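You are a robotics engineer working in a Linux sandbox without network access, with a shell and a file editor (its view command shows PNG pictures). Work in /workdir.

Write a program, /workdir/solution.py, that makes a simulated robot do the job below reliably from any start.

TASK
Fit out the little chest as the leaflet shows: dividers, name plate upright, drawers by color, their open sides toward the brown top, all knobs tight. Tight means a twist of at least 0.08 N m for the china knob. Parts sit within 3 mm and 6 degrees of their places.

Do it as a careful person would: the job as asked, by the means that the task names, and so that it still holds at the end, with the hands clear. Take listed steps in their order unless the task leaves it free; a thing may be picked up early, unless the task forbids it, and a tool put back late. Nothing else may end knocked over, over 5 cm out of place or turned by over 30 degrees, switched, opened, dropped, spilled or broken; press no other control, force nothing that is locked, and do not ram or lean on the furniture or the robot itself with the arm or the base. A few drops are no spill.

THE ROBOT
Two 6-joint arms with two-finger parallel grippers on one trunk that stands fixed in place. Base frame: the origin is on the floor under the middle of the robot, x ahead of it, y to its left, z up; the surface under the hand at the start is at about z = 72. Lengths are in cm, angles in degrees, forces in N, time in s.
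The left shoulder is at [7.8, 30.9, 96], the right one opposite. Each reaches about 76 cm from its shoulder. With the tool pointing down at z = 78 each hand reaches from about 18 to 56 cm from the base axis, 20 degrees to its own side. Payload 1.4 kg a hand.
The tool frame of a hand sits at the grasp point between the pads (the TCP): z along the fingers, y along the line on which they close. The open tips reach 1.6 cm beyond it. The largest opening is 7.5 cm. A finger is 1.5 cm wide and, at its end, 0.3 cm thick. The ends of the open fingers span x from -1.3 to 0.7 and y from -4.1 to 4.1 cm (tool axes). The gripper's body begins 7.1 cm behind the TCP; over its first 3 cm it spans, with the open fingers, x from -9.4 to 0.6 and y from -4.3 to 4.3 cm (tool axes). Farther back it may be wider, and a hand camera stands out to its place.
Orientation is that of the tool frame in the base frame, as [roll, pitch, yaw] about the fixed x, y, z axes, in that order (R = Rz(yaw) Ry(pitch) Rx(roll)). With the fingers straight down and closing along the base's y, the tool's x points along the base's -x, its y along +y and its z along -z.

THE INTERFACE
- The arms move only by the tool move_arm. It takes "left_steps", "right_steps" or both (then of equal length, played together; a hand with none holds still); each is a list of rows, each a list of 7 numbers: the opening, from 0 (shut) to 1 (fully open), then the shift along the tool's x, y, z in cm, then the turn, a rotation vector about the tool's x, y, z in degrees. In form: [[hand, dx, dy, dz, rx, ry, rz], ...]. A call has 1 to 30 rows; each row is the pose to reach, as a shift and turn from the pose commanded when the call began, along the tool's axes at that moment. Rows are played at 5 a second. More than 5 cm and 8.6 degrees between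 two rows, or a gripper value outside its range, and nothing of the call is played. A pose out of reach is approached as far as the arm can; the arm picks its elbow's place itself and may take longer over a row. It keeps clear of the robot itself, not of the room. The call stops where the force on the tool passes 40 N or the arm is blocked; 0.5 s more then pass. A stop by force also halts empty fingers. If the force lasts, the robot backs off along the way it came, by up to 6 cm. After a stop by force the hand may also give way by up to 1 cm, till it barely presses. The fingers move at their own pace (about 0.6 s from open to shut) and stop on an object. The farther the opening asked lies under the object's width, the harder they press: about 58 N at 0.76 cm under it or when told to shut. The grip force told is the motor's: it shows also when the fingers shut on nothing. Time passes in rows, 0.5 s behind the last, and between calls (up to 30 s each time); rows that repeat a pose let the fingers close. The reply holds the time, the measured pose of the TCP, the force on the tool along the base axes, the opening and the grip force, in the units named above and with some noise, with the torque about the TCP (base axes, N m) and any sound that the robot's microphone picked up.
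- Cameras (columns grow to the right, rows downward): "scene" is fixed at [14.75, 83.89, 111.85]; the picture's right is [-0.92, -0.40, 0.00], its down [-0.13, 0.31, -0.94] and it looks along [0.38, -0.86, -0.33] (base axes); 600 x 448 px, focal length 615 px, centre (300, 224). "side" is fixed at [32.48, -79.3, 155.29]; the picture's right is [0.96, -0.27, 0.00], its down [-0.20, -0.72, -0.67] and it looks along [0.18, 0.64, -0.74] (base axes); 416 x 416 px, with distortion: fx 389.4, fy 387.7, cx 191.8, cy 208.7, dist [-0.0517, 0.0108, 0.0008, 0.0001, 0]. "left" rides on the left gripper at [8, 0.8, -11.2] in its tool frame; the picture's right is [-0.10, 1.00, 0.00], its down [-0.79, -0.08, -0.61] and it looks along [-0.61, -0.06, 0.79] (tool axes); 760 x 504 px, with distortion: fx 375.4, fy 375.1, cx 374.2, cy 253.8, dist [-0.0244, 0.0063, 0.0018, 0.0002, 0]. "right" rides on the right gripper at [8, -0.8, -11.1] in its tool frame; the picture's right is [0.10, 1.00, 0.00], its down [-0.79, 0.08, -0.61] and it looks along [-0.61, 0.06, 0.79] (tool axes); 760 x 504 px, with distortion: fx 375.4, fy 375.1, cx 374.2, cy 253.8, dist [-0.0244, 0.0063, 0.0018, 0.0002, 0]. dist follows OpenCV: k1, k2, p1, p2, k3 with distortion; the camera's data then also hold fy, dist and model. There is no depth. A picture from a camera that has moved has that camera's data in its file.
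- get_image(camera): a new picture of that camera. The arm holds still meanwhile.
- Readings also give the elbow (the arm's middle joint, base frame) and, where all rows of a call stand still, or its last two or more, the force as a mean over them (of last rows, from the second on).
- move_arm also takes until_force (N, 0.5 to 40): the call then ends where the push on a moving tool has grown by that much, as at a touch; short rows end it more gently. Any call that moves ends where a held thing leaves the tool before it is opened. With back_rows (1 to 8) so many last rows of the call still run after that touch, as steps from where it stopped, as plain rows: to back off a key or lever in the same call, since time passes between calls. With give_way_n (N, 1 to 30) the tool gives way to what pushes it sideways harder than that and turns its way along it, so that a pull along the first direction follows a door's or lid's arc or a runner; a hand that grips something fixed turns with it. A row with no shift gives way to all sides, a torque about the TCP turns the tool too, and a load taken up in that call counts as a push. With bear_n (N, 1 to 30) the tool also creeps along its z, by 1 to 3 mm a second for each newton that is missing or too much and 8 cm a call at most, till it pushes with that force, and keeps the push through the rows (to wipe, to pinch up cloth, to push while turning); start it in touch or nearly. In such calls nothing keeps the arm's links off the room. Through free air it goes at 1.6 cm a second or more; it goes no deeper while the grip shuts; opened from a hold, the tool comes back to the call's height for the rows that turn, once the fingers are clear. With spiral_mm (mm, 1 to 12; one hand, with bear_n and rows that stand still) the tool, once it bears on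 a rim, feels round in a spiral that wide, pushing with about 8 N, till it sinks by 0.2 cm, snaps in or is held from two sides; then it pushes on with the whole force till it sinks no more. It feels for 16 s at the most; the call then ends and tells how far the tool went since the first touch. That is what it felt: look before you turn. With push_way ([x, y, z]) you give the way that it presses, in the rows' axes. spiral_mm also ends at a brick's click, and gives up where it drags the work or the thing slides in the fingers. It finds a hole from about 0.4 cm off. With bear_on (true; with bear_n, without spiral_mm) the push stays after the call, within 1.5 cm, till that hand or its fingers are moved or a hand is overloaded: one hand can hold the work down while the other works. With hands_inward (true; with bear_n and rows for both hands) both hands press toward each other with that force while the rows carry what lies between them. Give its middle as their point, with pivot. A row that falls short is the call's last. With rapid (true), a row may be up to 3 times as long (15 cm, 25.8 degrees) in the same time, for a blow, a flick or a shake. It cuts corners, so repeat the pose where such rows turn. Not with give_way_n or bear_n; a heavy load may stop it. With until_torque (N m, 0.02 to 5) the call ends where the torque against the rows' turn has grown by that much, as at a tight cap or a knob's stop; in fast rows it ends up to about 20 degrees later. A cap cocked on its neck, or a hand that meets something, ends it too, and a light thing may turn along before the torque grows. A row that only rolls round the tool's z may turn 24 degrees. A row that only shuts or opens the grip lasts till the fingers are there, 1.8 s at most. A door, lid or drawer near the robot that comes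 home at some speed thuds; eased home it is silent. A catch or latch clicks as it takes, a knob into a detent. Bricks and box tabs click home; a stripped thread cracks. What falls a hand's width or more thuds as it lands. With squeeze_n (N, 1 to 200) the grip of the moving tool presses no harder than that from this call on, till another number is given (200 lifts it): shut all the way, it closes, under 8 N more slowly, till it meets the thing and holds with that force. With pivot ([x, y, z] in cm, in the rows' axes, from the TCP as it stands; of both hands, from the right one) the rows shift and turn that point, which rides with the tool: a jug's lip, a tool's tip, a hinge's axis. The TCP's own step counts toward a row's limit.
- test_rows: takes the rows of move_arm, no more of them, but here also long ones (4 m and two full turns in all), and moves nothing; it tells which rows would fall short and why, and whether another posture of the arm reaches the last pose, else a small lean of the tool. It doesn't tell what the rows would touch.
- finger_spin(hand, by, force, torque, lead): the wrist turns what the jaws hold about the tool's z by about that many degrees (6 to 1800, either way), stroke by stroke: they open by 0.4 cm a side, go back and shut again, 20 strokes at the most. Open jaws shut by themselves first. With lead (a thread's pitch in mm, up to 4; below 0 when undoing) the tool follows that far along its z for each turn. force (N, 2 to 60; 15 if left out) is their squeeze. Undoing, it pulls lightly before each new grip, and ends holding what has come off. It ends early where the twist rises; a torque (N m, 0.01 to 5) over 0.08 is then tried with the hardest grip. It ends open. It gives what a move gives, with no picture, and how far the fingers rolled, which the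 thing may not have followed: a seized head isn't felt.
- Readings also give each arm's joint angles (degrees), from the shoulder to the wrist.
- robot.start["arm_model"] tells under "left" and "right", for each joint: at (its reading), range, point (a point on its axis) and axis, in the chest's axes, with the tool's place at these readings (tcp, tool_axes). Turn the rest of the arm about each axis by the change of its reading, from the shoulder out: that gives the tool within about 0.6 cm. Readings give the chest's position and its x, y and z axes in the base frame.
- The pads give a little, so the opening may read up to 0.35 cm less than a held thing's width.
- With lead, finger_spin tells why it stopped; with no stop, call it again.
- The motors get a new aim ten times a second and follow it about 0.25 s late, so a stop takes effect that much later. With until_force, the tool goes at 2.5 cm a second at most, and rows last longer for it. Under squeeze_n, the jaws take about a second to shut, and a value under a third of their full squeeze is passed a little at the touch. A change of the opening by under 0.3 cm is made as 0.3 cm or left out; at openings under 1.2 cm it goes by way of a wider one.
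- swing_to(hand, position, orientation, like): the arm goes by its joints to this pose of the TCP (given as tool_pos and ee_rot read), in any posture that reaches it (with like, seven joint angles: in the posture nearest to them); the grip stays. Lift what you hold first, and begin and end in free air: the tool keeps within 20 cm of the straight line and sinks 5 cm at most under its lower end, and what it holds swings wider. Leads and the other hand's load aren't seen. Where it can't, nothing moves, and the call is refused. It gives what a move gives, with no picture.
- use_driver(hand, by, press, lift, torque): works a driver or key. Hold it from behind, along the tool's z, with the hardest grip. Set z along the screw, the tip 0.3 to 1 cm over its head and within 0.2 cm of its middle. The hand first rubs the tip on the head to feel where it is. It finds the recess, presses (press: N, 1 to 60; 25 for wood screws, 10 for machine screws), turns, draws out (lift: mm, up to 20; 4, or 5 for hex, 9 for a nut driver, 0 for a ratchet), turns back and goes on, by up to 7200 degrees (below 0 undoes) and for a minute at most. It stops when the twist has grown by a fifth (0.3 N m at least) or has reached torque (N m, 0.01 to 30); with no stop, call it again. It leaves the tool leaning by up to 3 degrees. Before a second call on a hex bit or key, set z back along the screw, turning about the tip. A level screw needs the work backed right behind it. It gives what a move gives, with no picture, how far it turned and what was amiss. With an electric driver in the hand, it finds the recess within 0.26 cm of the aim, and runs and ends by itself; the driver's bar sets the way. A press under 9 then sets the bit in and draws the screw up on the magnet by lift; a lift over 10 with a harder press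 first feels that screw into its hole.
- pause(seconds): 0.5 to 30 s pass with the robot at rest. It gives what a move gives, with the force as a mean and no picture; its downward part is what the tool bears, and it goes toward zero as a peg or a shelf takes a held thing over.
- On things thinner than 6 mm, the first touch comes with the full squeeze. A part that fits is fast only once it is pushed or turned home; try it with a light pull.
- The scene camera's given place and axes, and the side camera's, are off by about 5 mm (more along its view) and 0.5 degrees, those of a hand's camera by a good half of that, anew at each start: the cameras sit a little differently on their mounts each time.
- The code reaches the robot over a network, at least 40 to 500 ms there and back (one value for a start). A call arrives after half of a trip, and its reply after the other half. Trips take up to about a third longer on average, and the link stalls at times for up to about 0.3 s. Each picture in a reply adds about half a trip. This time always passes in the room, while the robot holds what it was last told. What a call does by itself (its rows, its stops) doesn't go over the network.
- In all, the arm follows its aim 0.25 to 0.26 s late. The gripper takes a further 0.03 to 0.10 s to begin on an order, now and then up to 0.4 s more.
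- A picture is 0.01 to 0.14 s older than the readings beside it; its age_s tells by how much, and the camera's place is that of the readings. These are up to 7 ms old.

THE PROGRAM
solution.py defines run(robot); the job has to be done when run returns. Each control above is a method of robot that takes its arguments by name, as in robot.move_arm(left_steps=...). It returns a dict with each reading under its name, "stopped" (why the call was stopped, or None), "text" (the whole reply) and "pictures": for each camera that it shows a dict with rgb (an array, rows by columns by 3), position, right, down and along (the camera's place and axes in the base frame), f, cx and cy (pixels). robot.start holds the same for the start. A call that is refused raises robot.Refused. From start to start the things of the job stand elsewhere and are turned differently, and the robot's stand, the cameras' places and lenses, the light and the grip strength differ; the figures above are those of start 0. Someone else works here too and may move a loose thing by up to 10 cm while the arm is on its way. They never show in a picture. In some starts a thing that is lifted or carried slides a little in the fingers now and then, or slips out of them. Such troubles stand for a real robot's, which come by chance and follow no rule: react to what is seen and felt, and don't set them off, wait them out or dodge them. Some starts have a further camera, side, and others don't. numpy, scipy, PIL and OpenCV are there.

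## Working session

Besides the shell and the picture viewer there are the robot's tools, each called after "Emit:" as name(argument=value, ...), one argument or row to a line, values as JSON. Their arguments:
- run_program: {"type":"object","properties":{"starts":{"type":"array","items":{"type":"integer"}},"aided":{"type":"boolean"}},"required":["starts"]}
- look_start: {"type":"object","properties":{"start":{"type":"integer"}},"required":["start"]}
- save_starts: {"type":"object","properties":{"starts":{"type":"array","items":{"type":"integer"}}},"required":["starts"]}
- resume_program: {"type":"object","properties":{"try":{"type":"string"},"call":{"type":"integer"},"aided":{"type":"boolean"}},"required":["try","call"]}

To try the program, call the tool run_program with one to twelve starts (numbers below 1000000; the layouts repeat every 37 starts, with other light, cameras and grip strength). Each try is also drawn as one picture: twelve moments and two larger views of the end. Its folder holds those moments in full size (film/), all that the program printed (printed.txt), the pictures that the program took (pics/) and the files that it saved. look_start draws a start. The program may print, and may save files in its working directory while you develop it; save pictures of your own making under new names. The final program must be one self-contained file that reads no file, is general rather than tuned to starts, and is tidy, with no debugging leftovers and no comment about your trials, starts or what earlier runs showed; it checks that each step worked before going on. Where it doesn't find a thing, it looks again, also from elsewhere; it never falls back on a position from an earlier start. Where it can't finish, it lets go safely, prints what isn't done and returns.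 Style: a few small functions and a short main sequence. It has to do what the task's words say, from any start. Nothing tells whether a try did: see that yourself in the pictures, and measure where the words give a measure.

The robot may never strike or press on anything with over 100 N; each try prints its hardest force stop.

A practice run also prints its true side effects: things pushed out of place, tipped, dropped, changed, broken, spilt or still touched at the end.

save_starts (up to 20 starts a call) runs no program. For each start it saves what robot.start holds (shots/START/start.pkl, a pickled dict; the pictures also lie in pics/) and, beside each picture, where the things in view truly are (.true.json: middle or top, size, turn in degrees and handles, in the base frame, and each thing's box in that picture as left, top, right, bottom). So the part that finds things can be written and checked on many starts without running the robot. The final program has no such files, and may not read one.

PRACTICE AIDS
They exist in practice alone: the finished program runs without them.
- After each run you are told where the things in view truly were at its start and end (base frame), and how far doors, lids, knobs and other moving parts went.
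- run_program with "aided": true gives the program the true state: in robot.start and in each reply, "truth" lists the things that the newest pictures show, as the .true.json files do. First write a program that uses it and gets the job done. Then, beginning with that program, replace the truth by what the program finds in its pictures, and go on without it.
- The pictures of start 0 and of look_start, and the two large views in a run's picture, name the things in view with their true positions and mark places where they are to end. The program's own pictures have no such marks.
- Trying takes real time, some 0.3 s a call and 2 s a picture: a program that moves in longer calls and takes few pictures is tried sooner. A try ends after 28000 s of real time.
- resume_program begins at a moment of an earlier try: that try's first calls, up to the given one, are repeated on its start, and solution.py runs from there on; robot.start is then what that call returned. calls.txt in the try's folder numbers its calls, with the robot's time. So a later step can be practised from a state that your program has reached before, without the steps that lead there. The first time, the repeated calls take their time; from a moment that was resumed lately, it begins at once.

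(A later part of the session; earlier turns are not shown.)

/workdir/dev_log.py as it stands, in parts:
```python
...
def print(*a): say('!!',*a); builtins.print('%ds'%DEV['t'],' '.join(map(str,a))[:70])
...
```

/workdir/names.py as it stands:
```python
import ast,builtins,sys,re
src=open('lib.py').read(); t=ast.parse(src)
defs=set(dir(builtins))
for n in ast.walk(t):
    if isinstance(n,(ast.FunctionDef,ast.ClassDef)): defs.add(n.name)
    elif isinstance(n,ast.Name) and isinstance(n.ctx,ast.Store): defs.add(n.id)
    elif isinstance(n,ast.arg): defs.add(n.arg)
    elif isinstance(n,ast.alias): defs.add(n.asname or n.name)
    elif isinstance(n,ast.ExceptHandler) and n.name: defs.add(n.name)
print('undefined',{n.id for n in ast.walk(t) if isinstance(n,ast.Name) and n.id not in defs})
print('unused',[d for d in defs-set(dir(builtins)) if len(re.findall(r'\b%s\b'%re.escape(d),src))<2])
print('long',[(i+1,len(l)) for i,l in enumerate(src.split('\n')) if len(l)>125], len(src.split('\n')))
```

```bash
cd /workdir && cmp solution.py runs/046_start259/solution.py && echo same; cat ends.py; python ends.py 046; ls v | head -50
```

```text
same
import sys,glob,cv2,numpy as np,os
ds=sorted(glob.glob('runs/%s_start*'%sys.argv[1]))
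ims=[];im2=[]
for d in ds:
    fs=sorted(glob.glob(d+'/pics/*_left.png')+glob.glob(d+'/pics/*_right.png'),key=lambda f:int(os.path.basename(f).split('_')[0]))
    im=cv2.resize(cv2.imread(fs[-1]),(570,378))
    cv2.putText(im,d.split('/')[1]+' '+os.path.basename(fs[-1]),(5,370),0,0.6,(0,0,255),2)
    ims.append(im)
    f=sorted(glob.glob(d+'/film/11_*'))[0]; im=cv2.imread(f); im2.append(im)
while len(ims)%3: ims.append(ims[0]*0); im2.append(im2[0]*0)
cv2.imwrite('v/ends0.png',np.vstack([np.hstack(ims[k:k+3]) for k in range(0,len(ims),3)]))
print(im2[0].shape)
cv2.imwrite('v/ends1.png',np.vstack([np.hstack(im2[k:k+3]) for k in range(0,len(ims),3)]))
(400, 640, 3)
a.png
a.txt
b.png
b.txt
bench37.pkl
bench38.pkl
bench41.pkl
bench43.pkl
bench49.pkl
bench51.pkl
bench57.pkl
bench63.pkl
bench65.pkl
bench66.pkl
bench69.pkl
bench72.pkl
ends0.png
ends1.png
gt37.pkl
gt38.pkl
gt41.pkl
gt43.pkl
gt49.pkl
gt51.pkl
gt57.pkl
gt63.pkl
gt65.pkl
gt66.pkl
gt69.pkl
gt72.pkl
h0.pkl
h1.pkl
m.png
m1.png
m2.png
m_left.png
m_right.png
m_scene.png
m_side.png
o0.txt
o1.txt
open.pkl
rows.npy
z.png
z2.png
```

View /workdir/v/ends0.png

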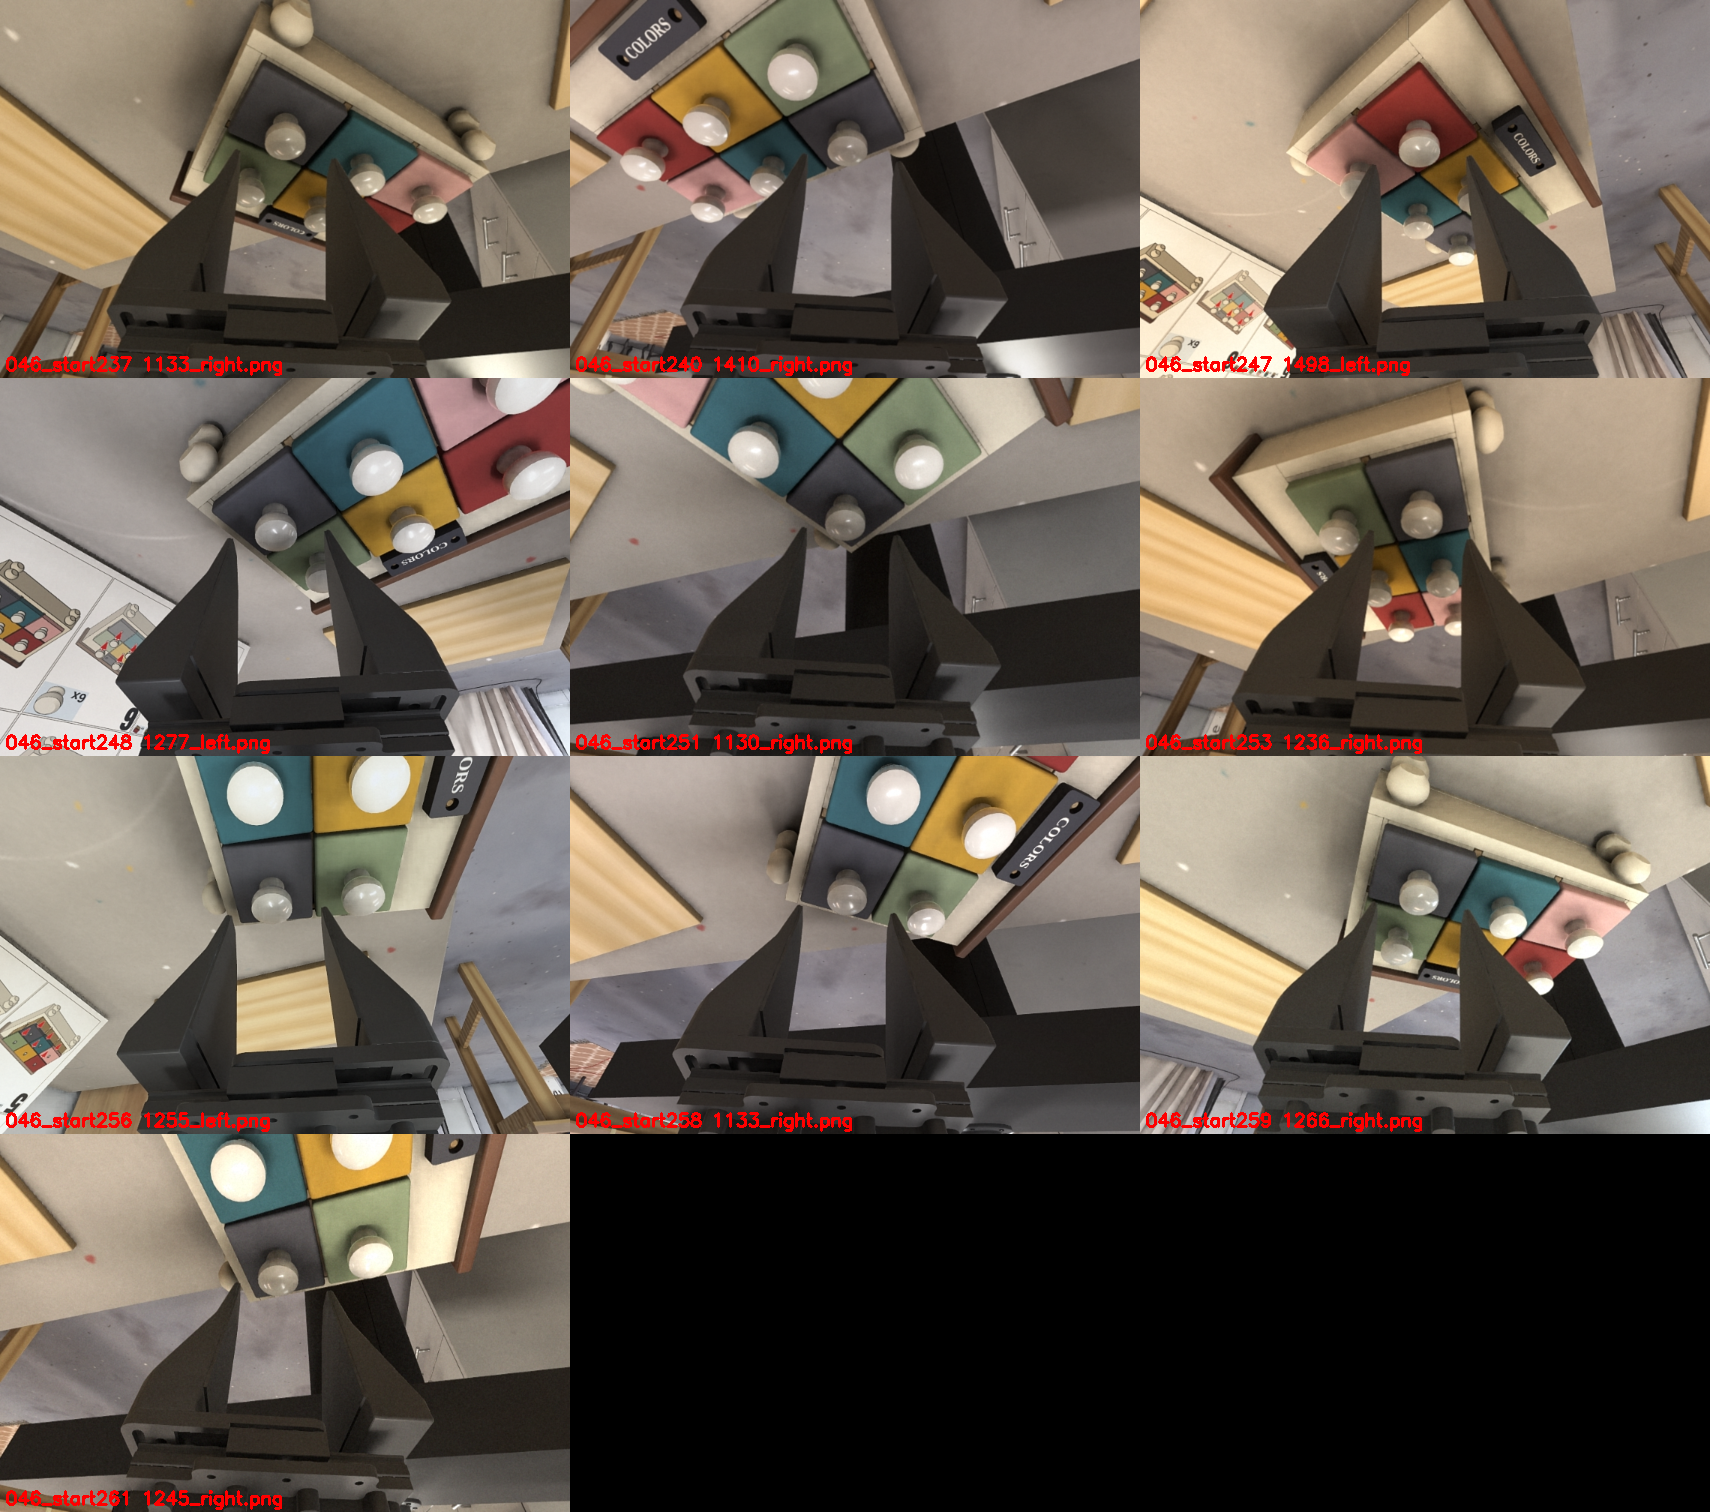

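View /workdir/v/ends1.png

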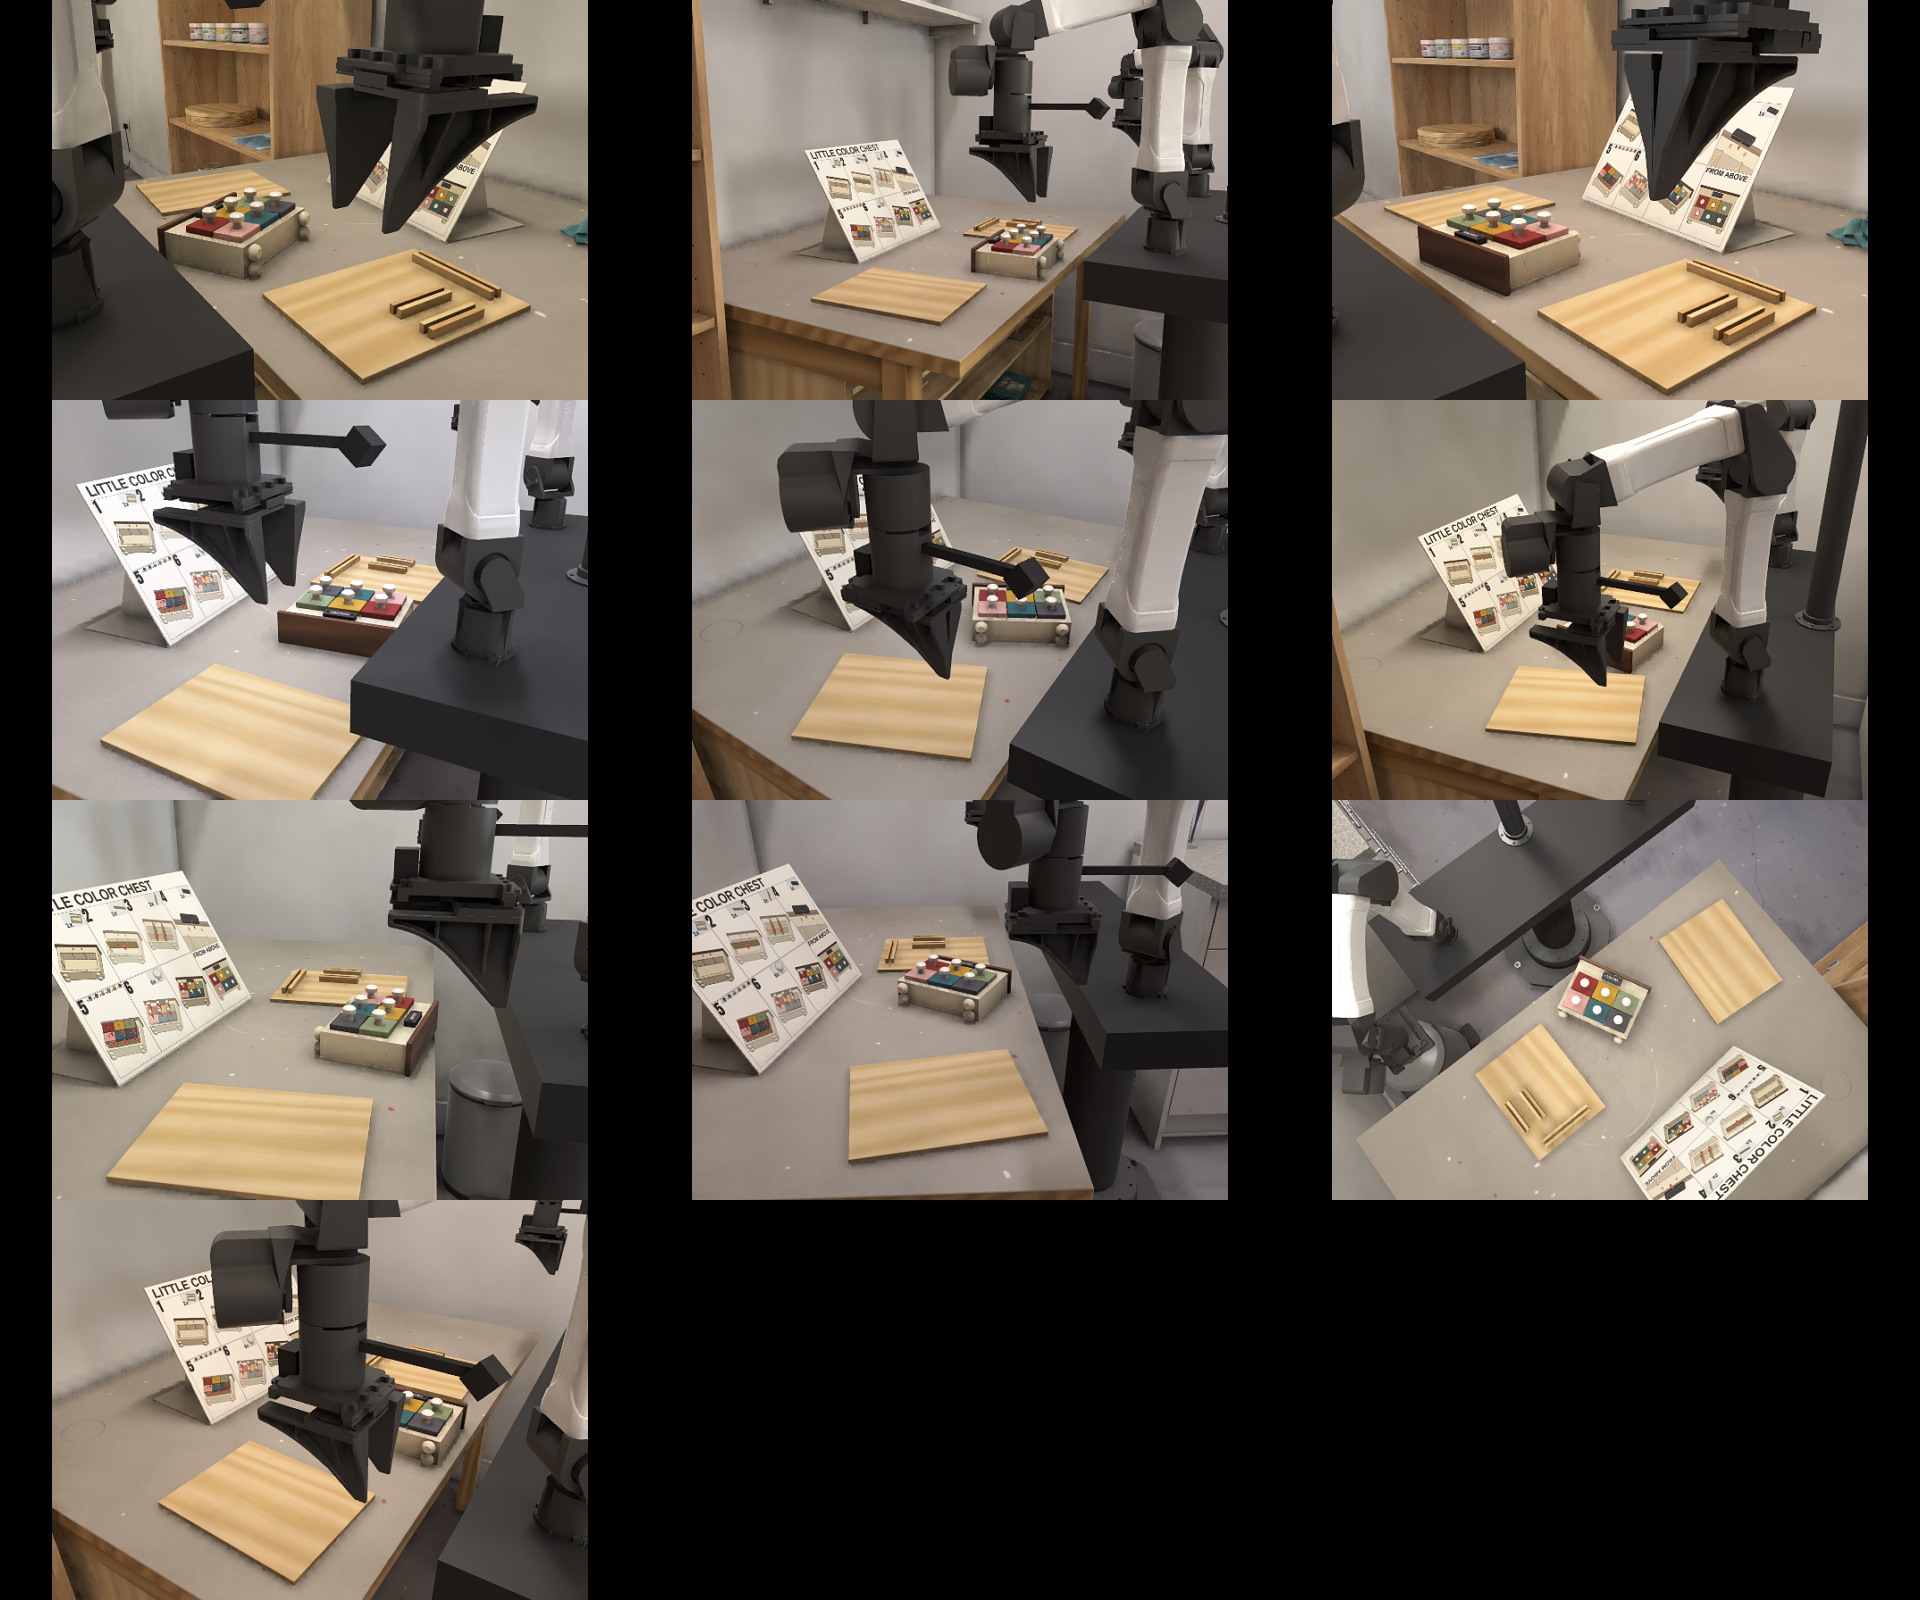

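```bash
cd /workdir && cat pm.py; cat runs/046_start259/printed.txt | tail -20; grep -nE "open\(|imwrite|pickle|truth|np\.load|np\.save|TODO|debug|start [0-9]|run 0" solution.py | head; python names.py; python -c "import ast;ast.parse(open('solution.py').read());print('parses')"; ls runs/046_start259/pics/*.png | wc -l; ls runs/046_start259/pics/*.png | xargs -n1 basename | sort -n | head -70 | tr '\n' ' '; ls runs/046_start259/film; tail -60 solution.py
```

```text
import sys,glob,cv2,numpy as np,os
ims=[]; cols=int(sys.argv[1]); sc=float(sys.argv[2])
for run,idx in zip(sys.argv[3::2],sys.argv[4::2]):
    d='runs/'+run
    fs=sorted(glob.glob(d+'/pics/*_left.png')+glob.glob(d+'/pics/*_right.png'),key=lambda f:int(os.path.basename(f).split('_')[0]))
    print(run,len(fs))
    for i in eval(idx):
        im=cv2.resize(cv2.imread(fs[i])[::-1,::-1],None,fx=sc,fy=sc,interpolation=cv2.INTER_AREA)
        cv2.putText(im,'%s %d %s'%(run[9:],i,os.path.basename(fs[i])[:-4]),(3,14),0,0.5,(0,255,255),1); ims.append(im)
while len(ims)%cols: ims.append(ims[0]*0)
cv2.imwrite('v/m.png',np.vstack([np.hstack(ims[k:k+cols]) for k in range(0,len(ims),cols)]))
The chest is fitted out.
undefined set()
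unused ['run']
long [] 2212
parses
295
000_left.png 000_right.png 000_scene.png 000_side.png 006_right.png 008_right.png 011_right.png 013_right.png 015_right.png 018_right.png 020_right.png 022_right.png 025_right.png 028_right.png 030_right.png 033_right.png 035_right.png 037_right.png 040_right.png 042_right.png 047_left.png 050_left.png 053_left.png 055_left.png 057_left.png 060_left.png 062_left.png 064_left.png 067_left.png 070_left.png 072_left.png 075_left.png 077_left.png 079_left.png 082_left.png 084_left.png 092_right.png 094_right.png 106_right.png 111_right.png 115_right.png 122_right.png 124_right.png 130_right.png 134_left.png 140_right.png 142_right.png 144_right.png 147_right.png 151_right.png 153_right.png 156_right.png 158_right.png 162_right.png 165_right.png 167_right.png 169_right.png 176_left.png 182_right.png 184_right.png 186_right.png 189_right.png 196_right.png 201_right.png 211_right.png 215_right.png 218_right.png 224_right.png 226_right.png 231_right.png 00_0s.png
01_58s.png
02_148s.png
03_249s.png
04_391s.png
05_608s.png
06_930s.png
07_1146s.png
08_1419s.png
09_1750s.png
10_2271s.png
11_2729s.png
        if agreeing:
            break
    bench = Bench(arms, chest, find_boards(views))
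    for kind in KINDS:
        find_parts(bench, kind, views)
    return bench


def fit_part(bench, kind, seat, insert):
    """Brings a part of the kind to its seat, by way of the table if it must be turned or change hands."""
    part = None
    for _ in range(6):
        part = locate(bench, kind, part)
        move = plan_move(bench, part, bench.chest.pose @ seat)
        hold = pick_up(bench, part, move)
        if move.final:
            try:
                insert(hold)
            except Trouble:
                if not hold.fell_home:
                    raise
            hold.let_go()
            part.seat, part.pose = seat, bench.chest.pose @ seat
            return part
        set_down(hold, move.goal)
    raise Trouble("it doesn't come to lie so that it can be fitted")


def do_step(bench, step):
    """Tries the step's jobs in turn till all are done."""
    for _ in range(6):
        bring_chest(bench, open_jobs(bench))
        for kind, seat in open_jobs(bench, [step]):
            try:
                seated = [part for part in bench.fitted() if part.seat is seat]
                part = seated[0] if seated else fit_part(bench, kind, seat, step.insert)
                step.finish(bench, part)
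                part.done = True
            except (Trouble, ValueError) as trouble:
                print(f"{kind.name}: {trouble}")
                bench.strayed.add(kind)
                recover(bench)
        if not open_jobs(bench, [step]):
            return
    raise Trouble("a step can't be finished")


def run(robot):
    arms, bench = [Arm(robot, "right"), Arm(robot, "left")], None
    try:
        bench = take_stock(arms)
        for step in STEPS:
            do_step(bench, step)
    except (Trouble, ValueError) as trouble:
        print("Stopped:", trouble)
    for arm in arms:
        with contextlib.suppress(Trouble):
            park(arm)
    missing = [kind.name for kind, _ in open_jobs(bench)]
    print("Not done: " + ", ".join(missing) if missing else "The chest is fitted out.")
```

```bash
cd /workdir && python - <<'E'
import cv2,glob,numpy as np
fs=sorted(glob.glob('runs/046_start259/film/*'))
ims=[]
for f in fs[:12]:
    im=cv2.imread(f)
    if im is None: continue
    c=im[130:270,240:400]
    c=cv2.resize(c,(480,420),interpolation=cv2.INTER_CUBIC)
    cv2.putText(c,f.split('/')[-1],(5,20),0,0.6,(0,0,255),2)
    ims.append(c)
while len(ims)%4: ims.append(ims[0]*0)
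cv2.imwrite('v/m.png',np.vstack([np.hstack(ims[k:k+4]) for k in range(0,len(ims),4)]))
E
for d in runs/046_start*; do echo "== $d"; cat $d/printed.txt | head -12; done
```

```text
== runs/046_start237
The chest is fitted out.
== runs/046_start240
name plate: the fingers didn't close on it
The chest is fitted out.
== runs/046_start247
knob: it doesn't go in
The chest is fitted out.
== runs/046_start248
green drawer: stopped in row 10 (left hand): the arm was blocked (arm near the robot's body); the commanded pose is now the measured one
teal drawer: stopped in row 3 (left hand): the held thing left the tool; the commanded pose is now the measured one
green drawer: stopped in row 8 (left hand): the arm was blocked (arm near the robot's body); the commanded pose is now the measured one
green drawer: stopped in row 6 (left hand): the arm was blocked (arm near the robot's body); the commanded pose is now the measured one
green drawer: stopped in row 8 (left hand): the arm was blocked (arm near the robot's body); the commanded pose is now the measured one
The chest is fitted out.
== runs/046_start251
The chest is fitted out.
== runs/046_start253
The chest is fitted out.
== runs/046_start256
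The chest is fitted out.
== runs/046_start258
The chest is fitted out.
== runs/046_start259
The chest is fitted out.
== runs/046_start261
knob: it isn't where it was
The chest is fitted out.
```

View /workdir/v/m.png

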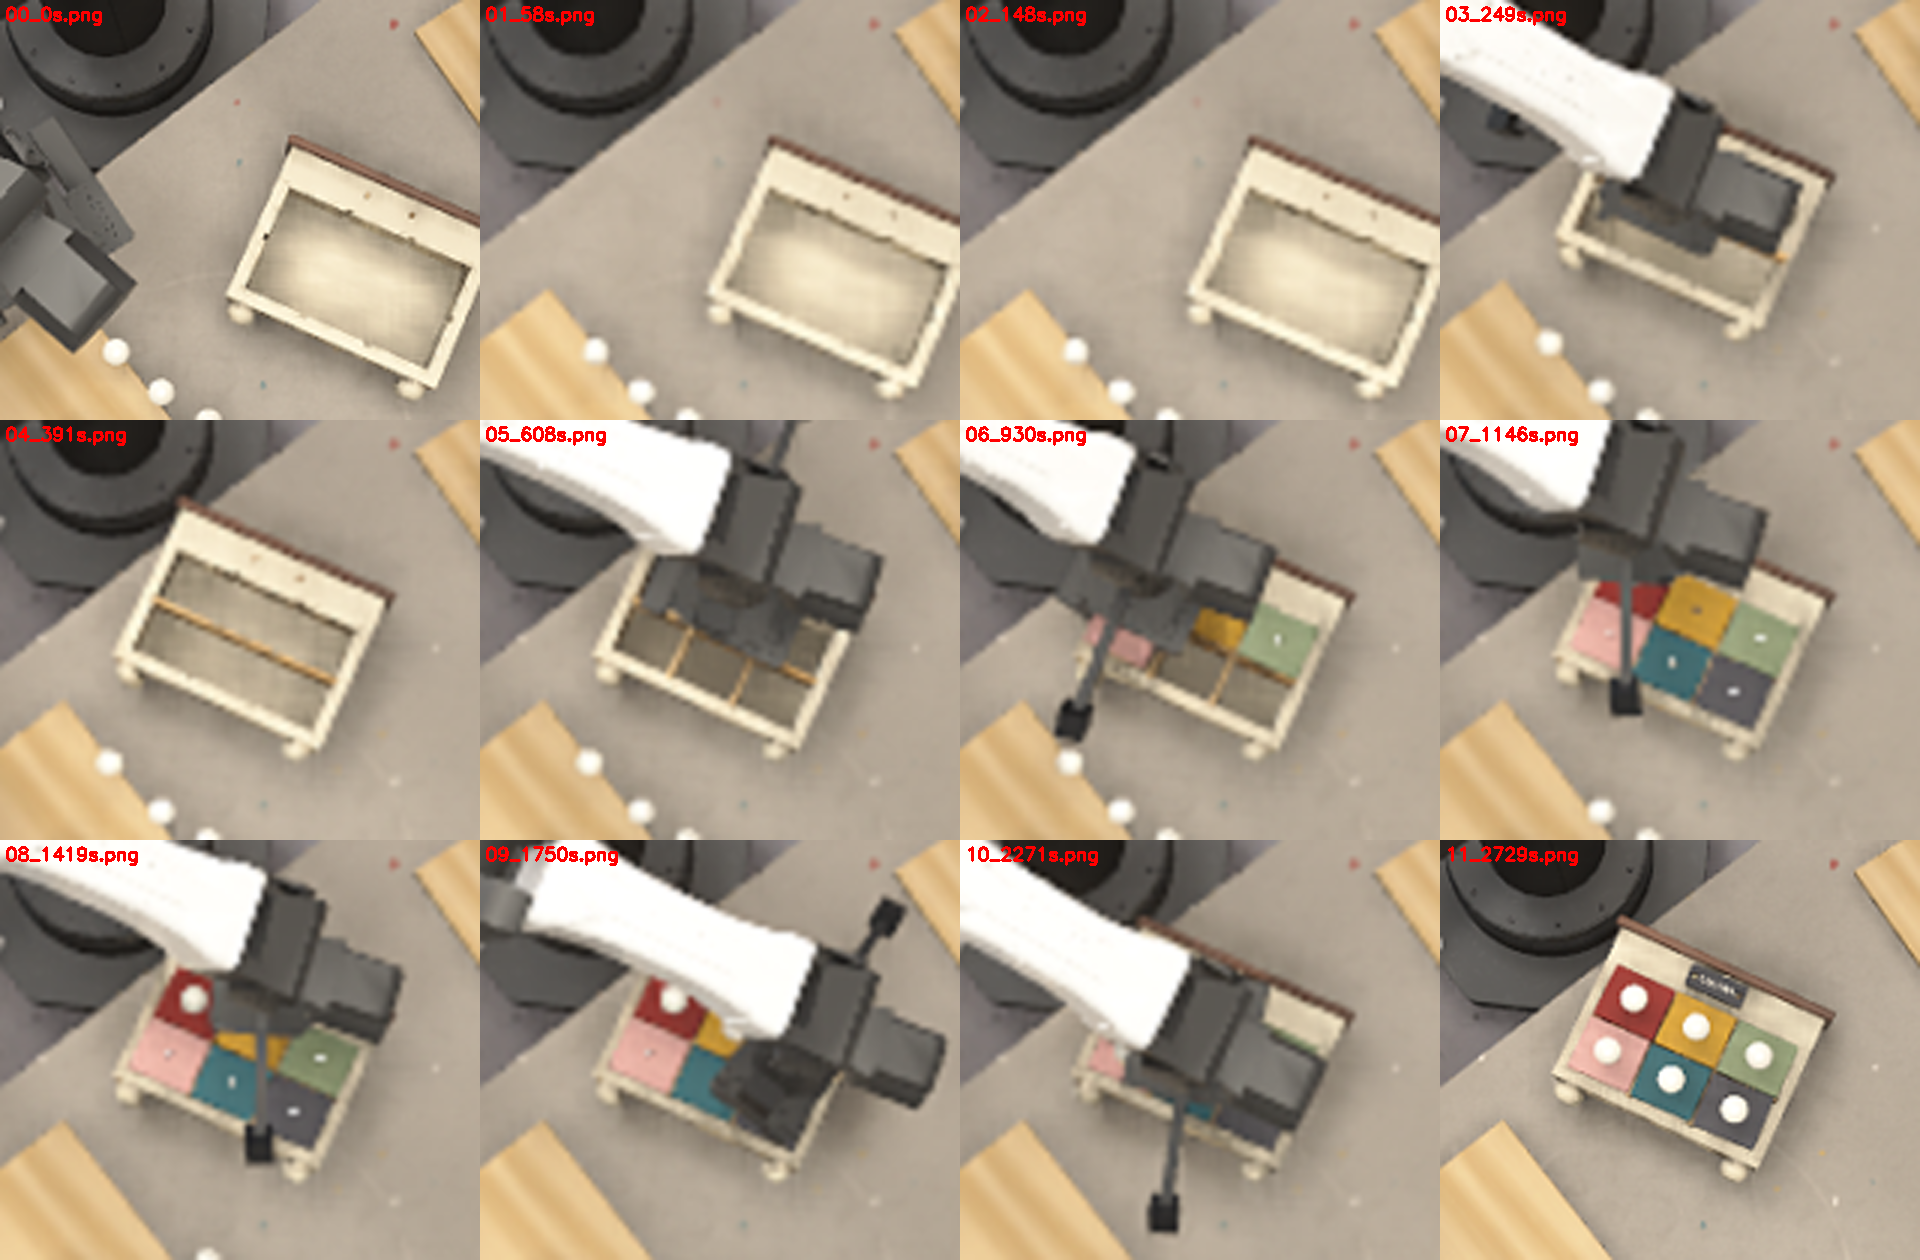

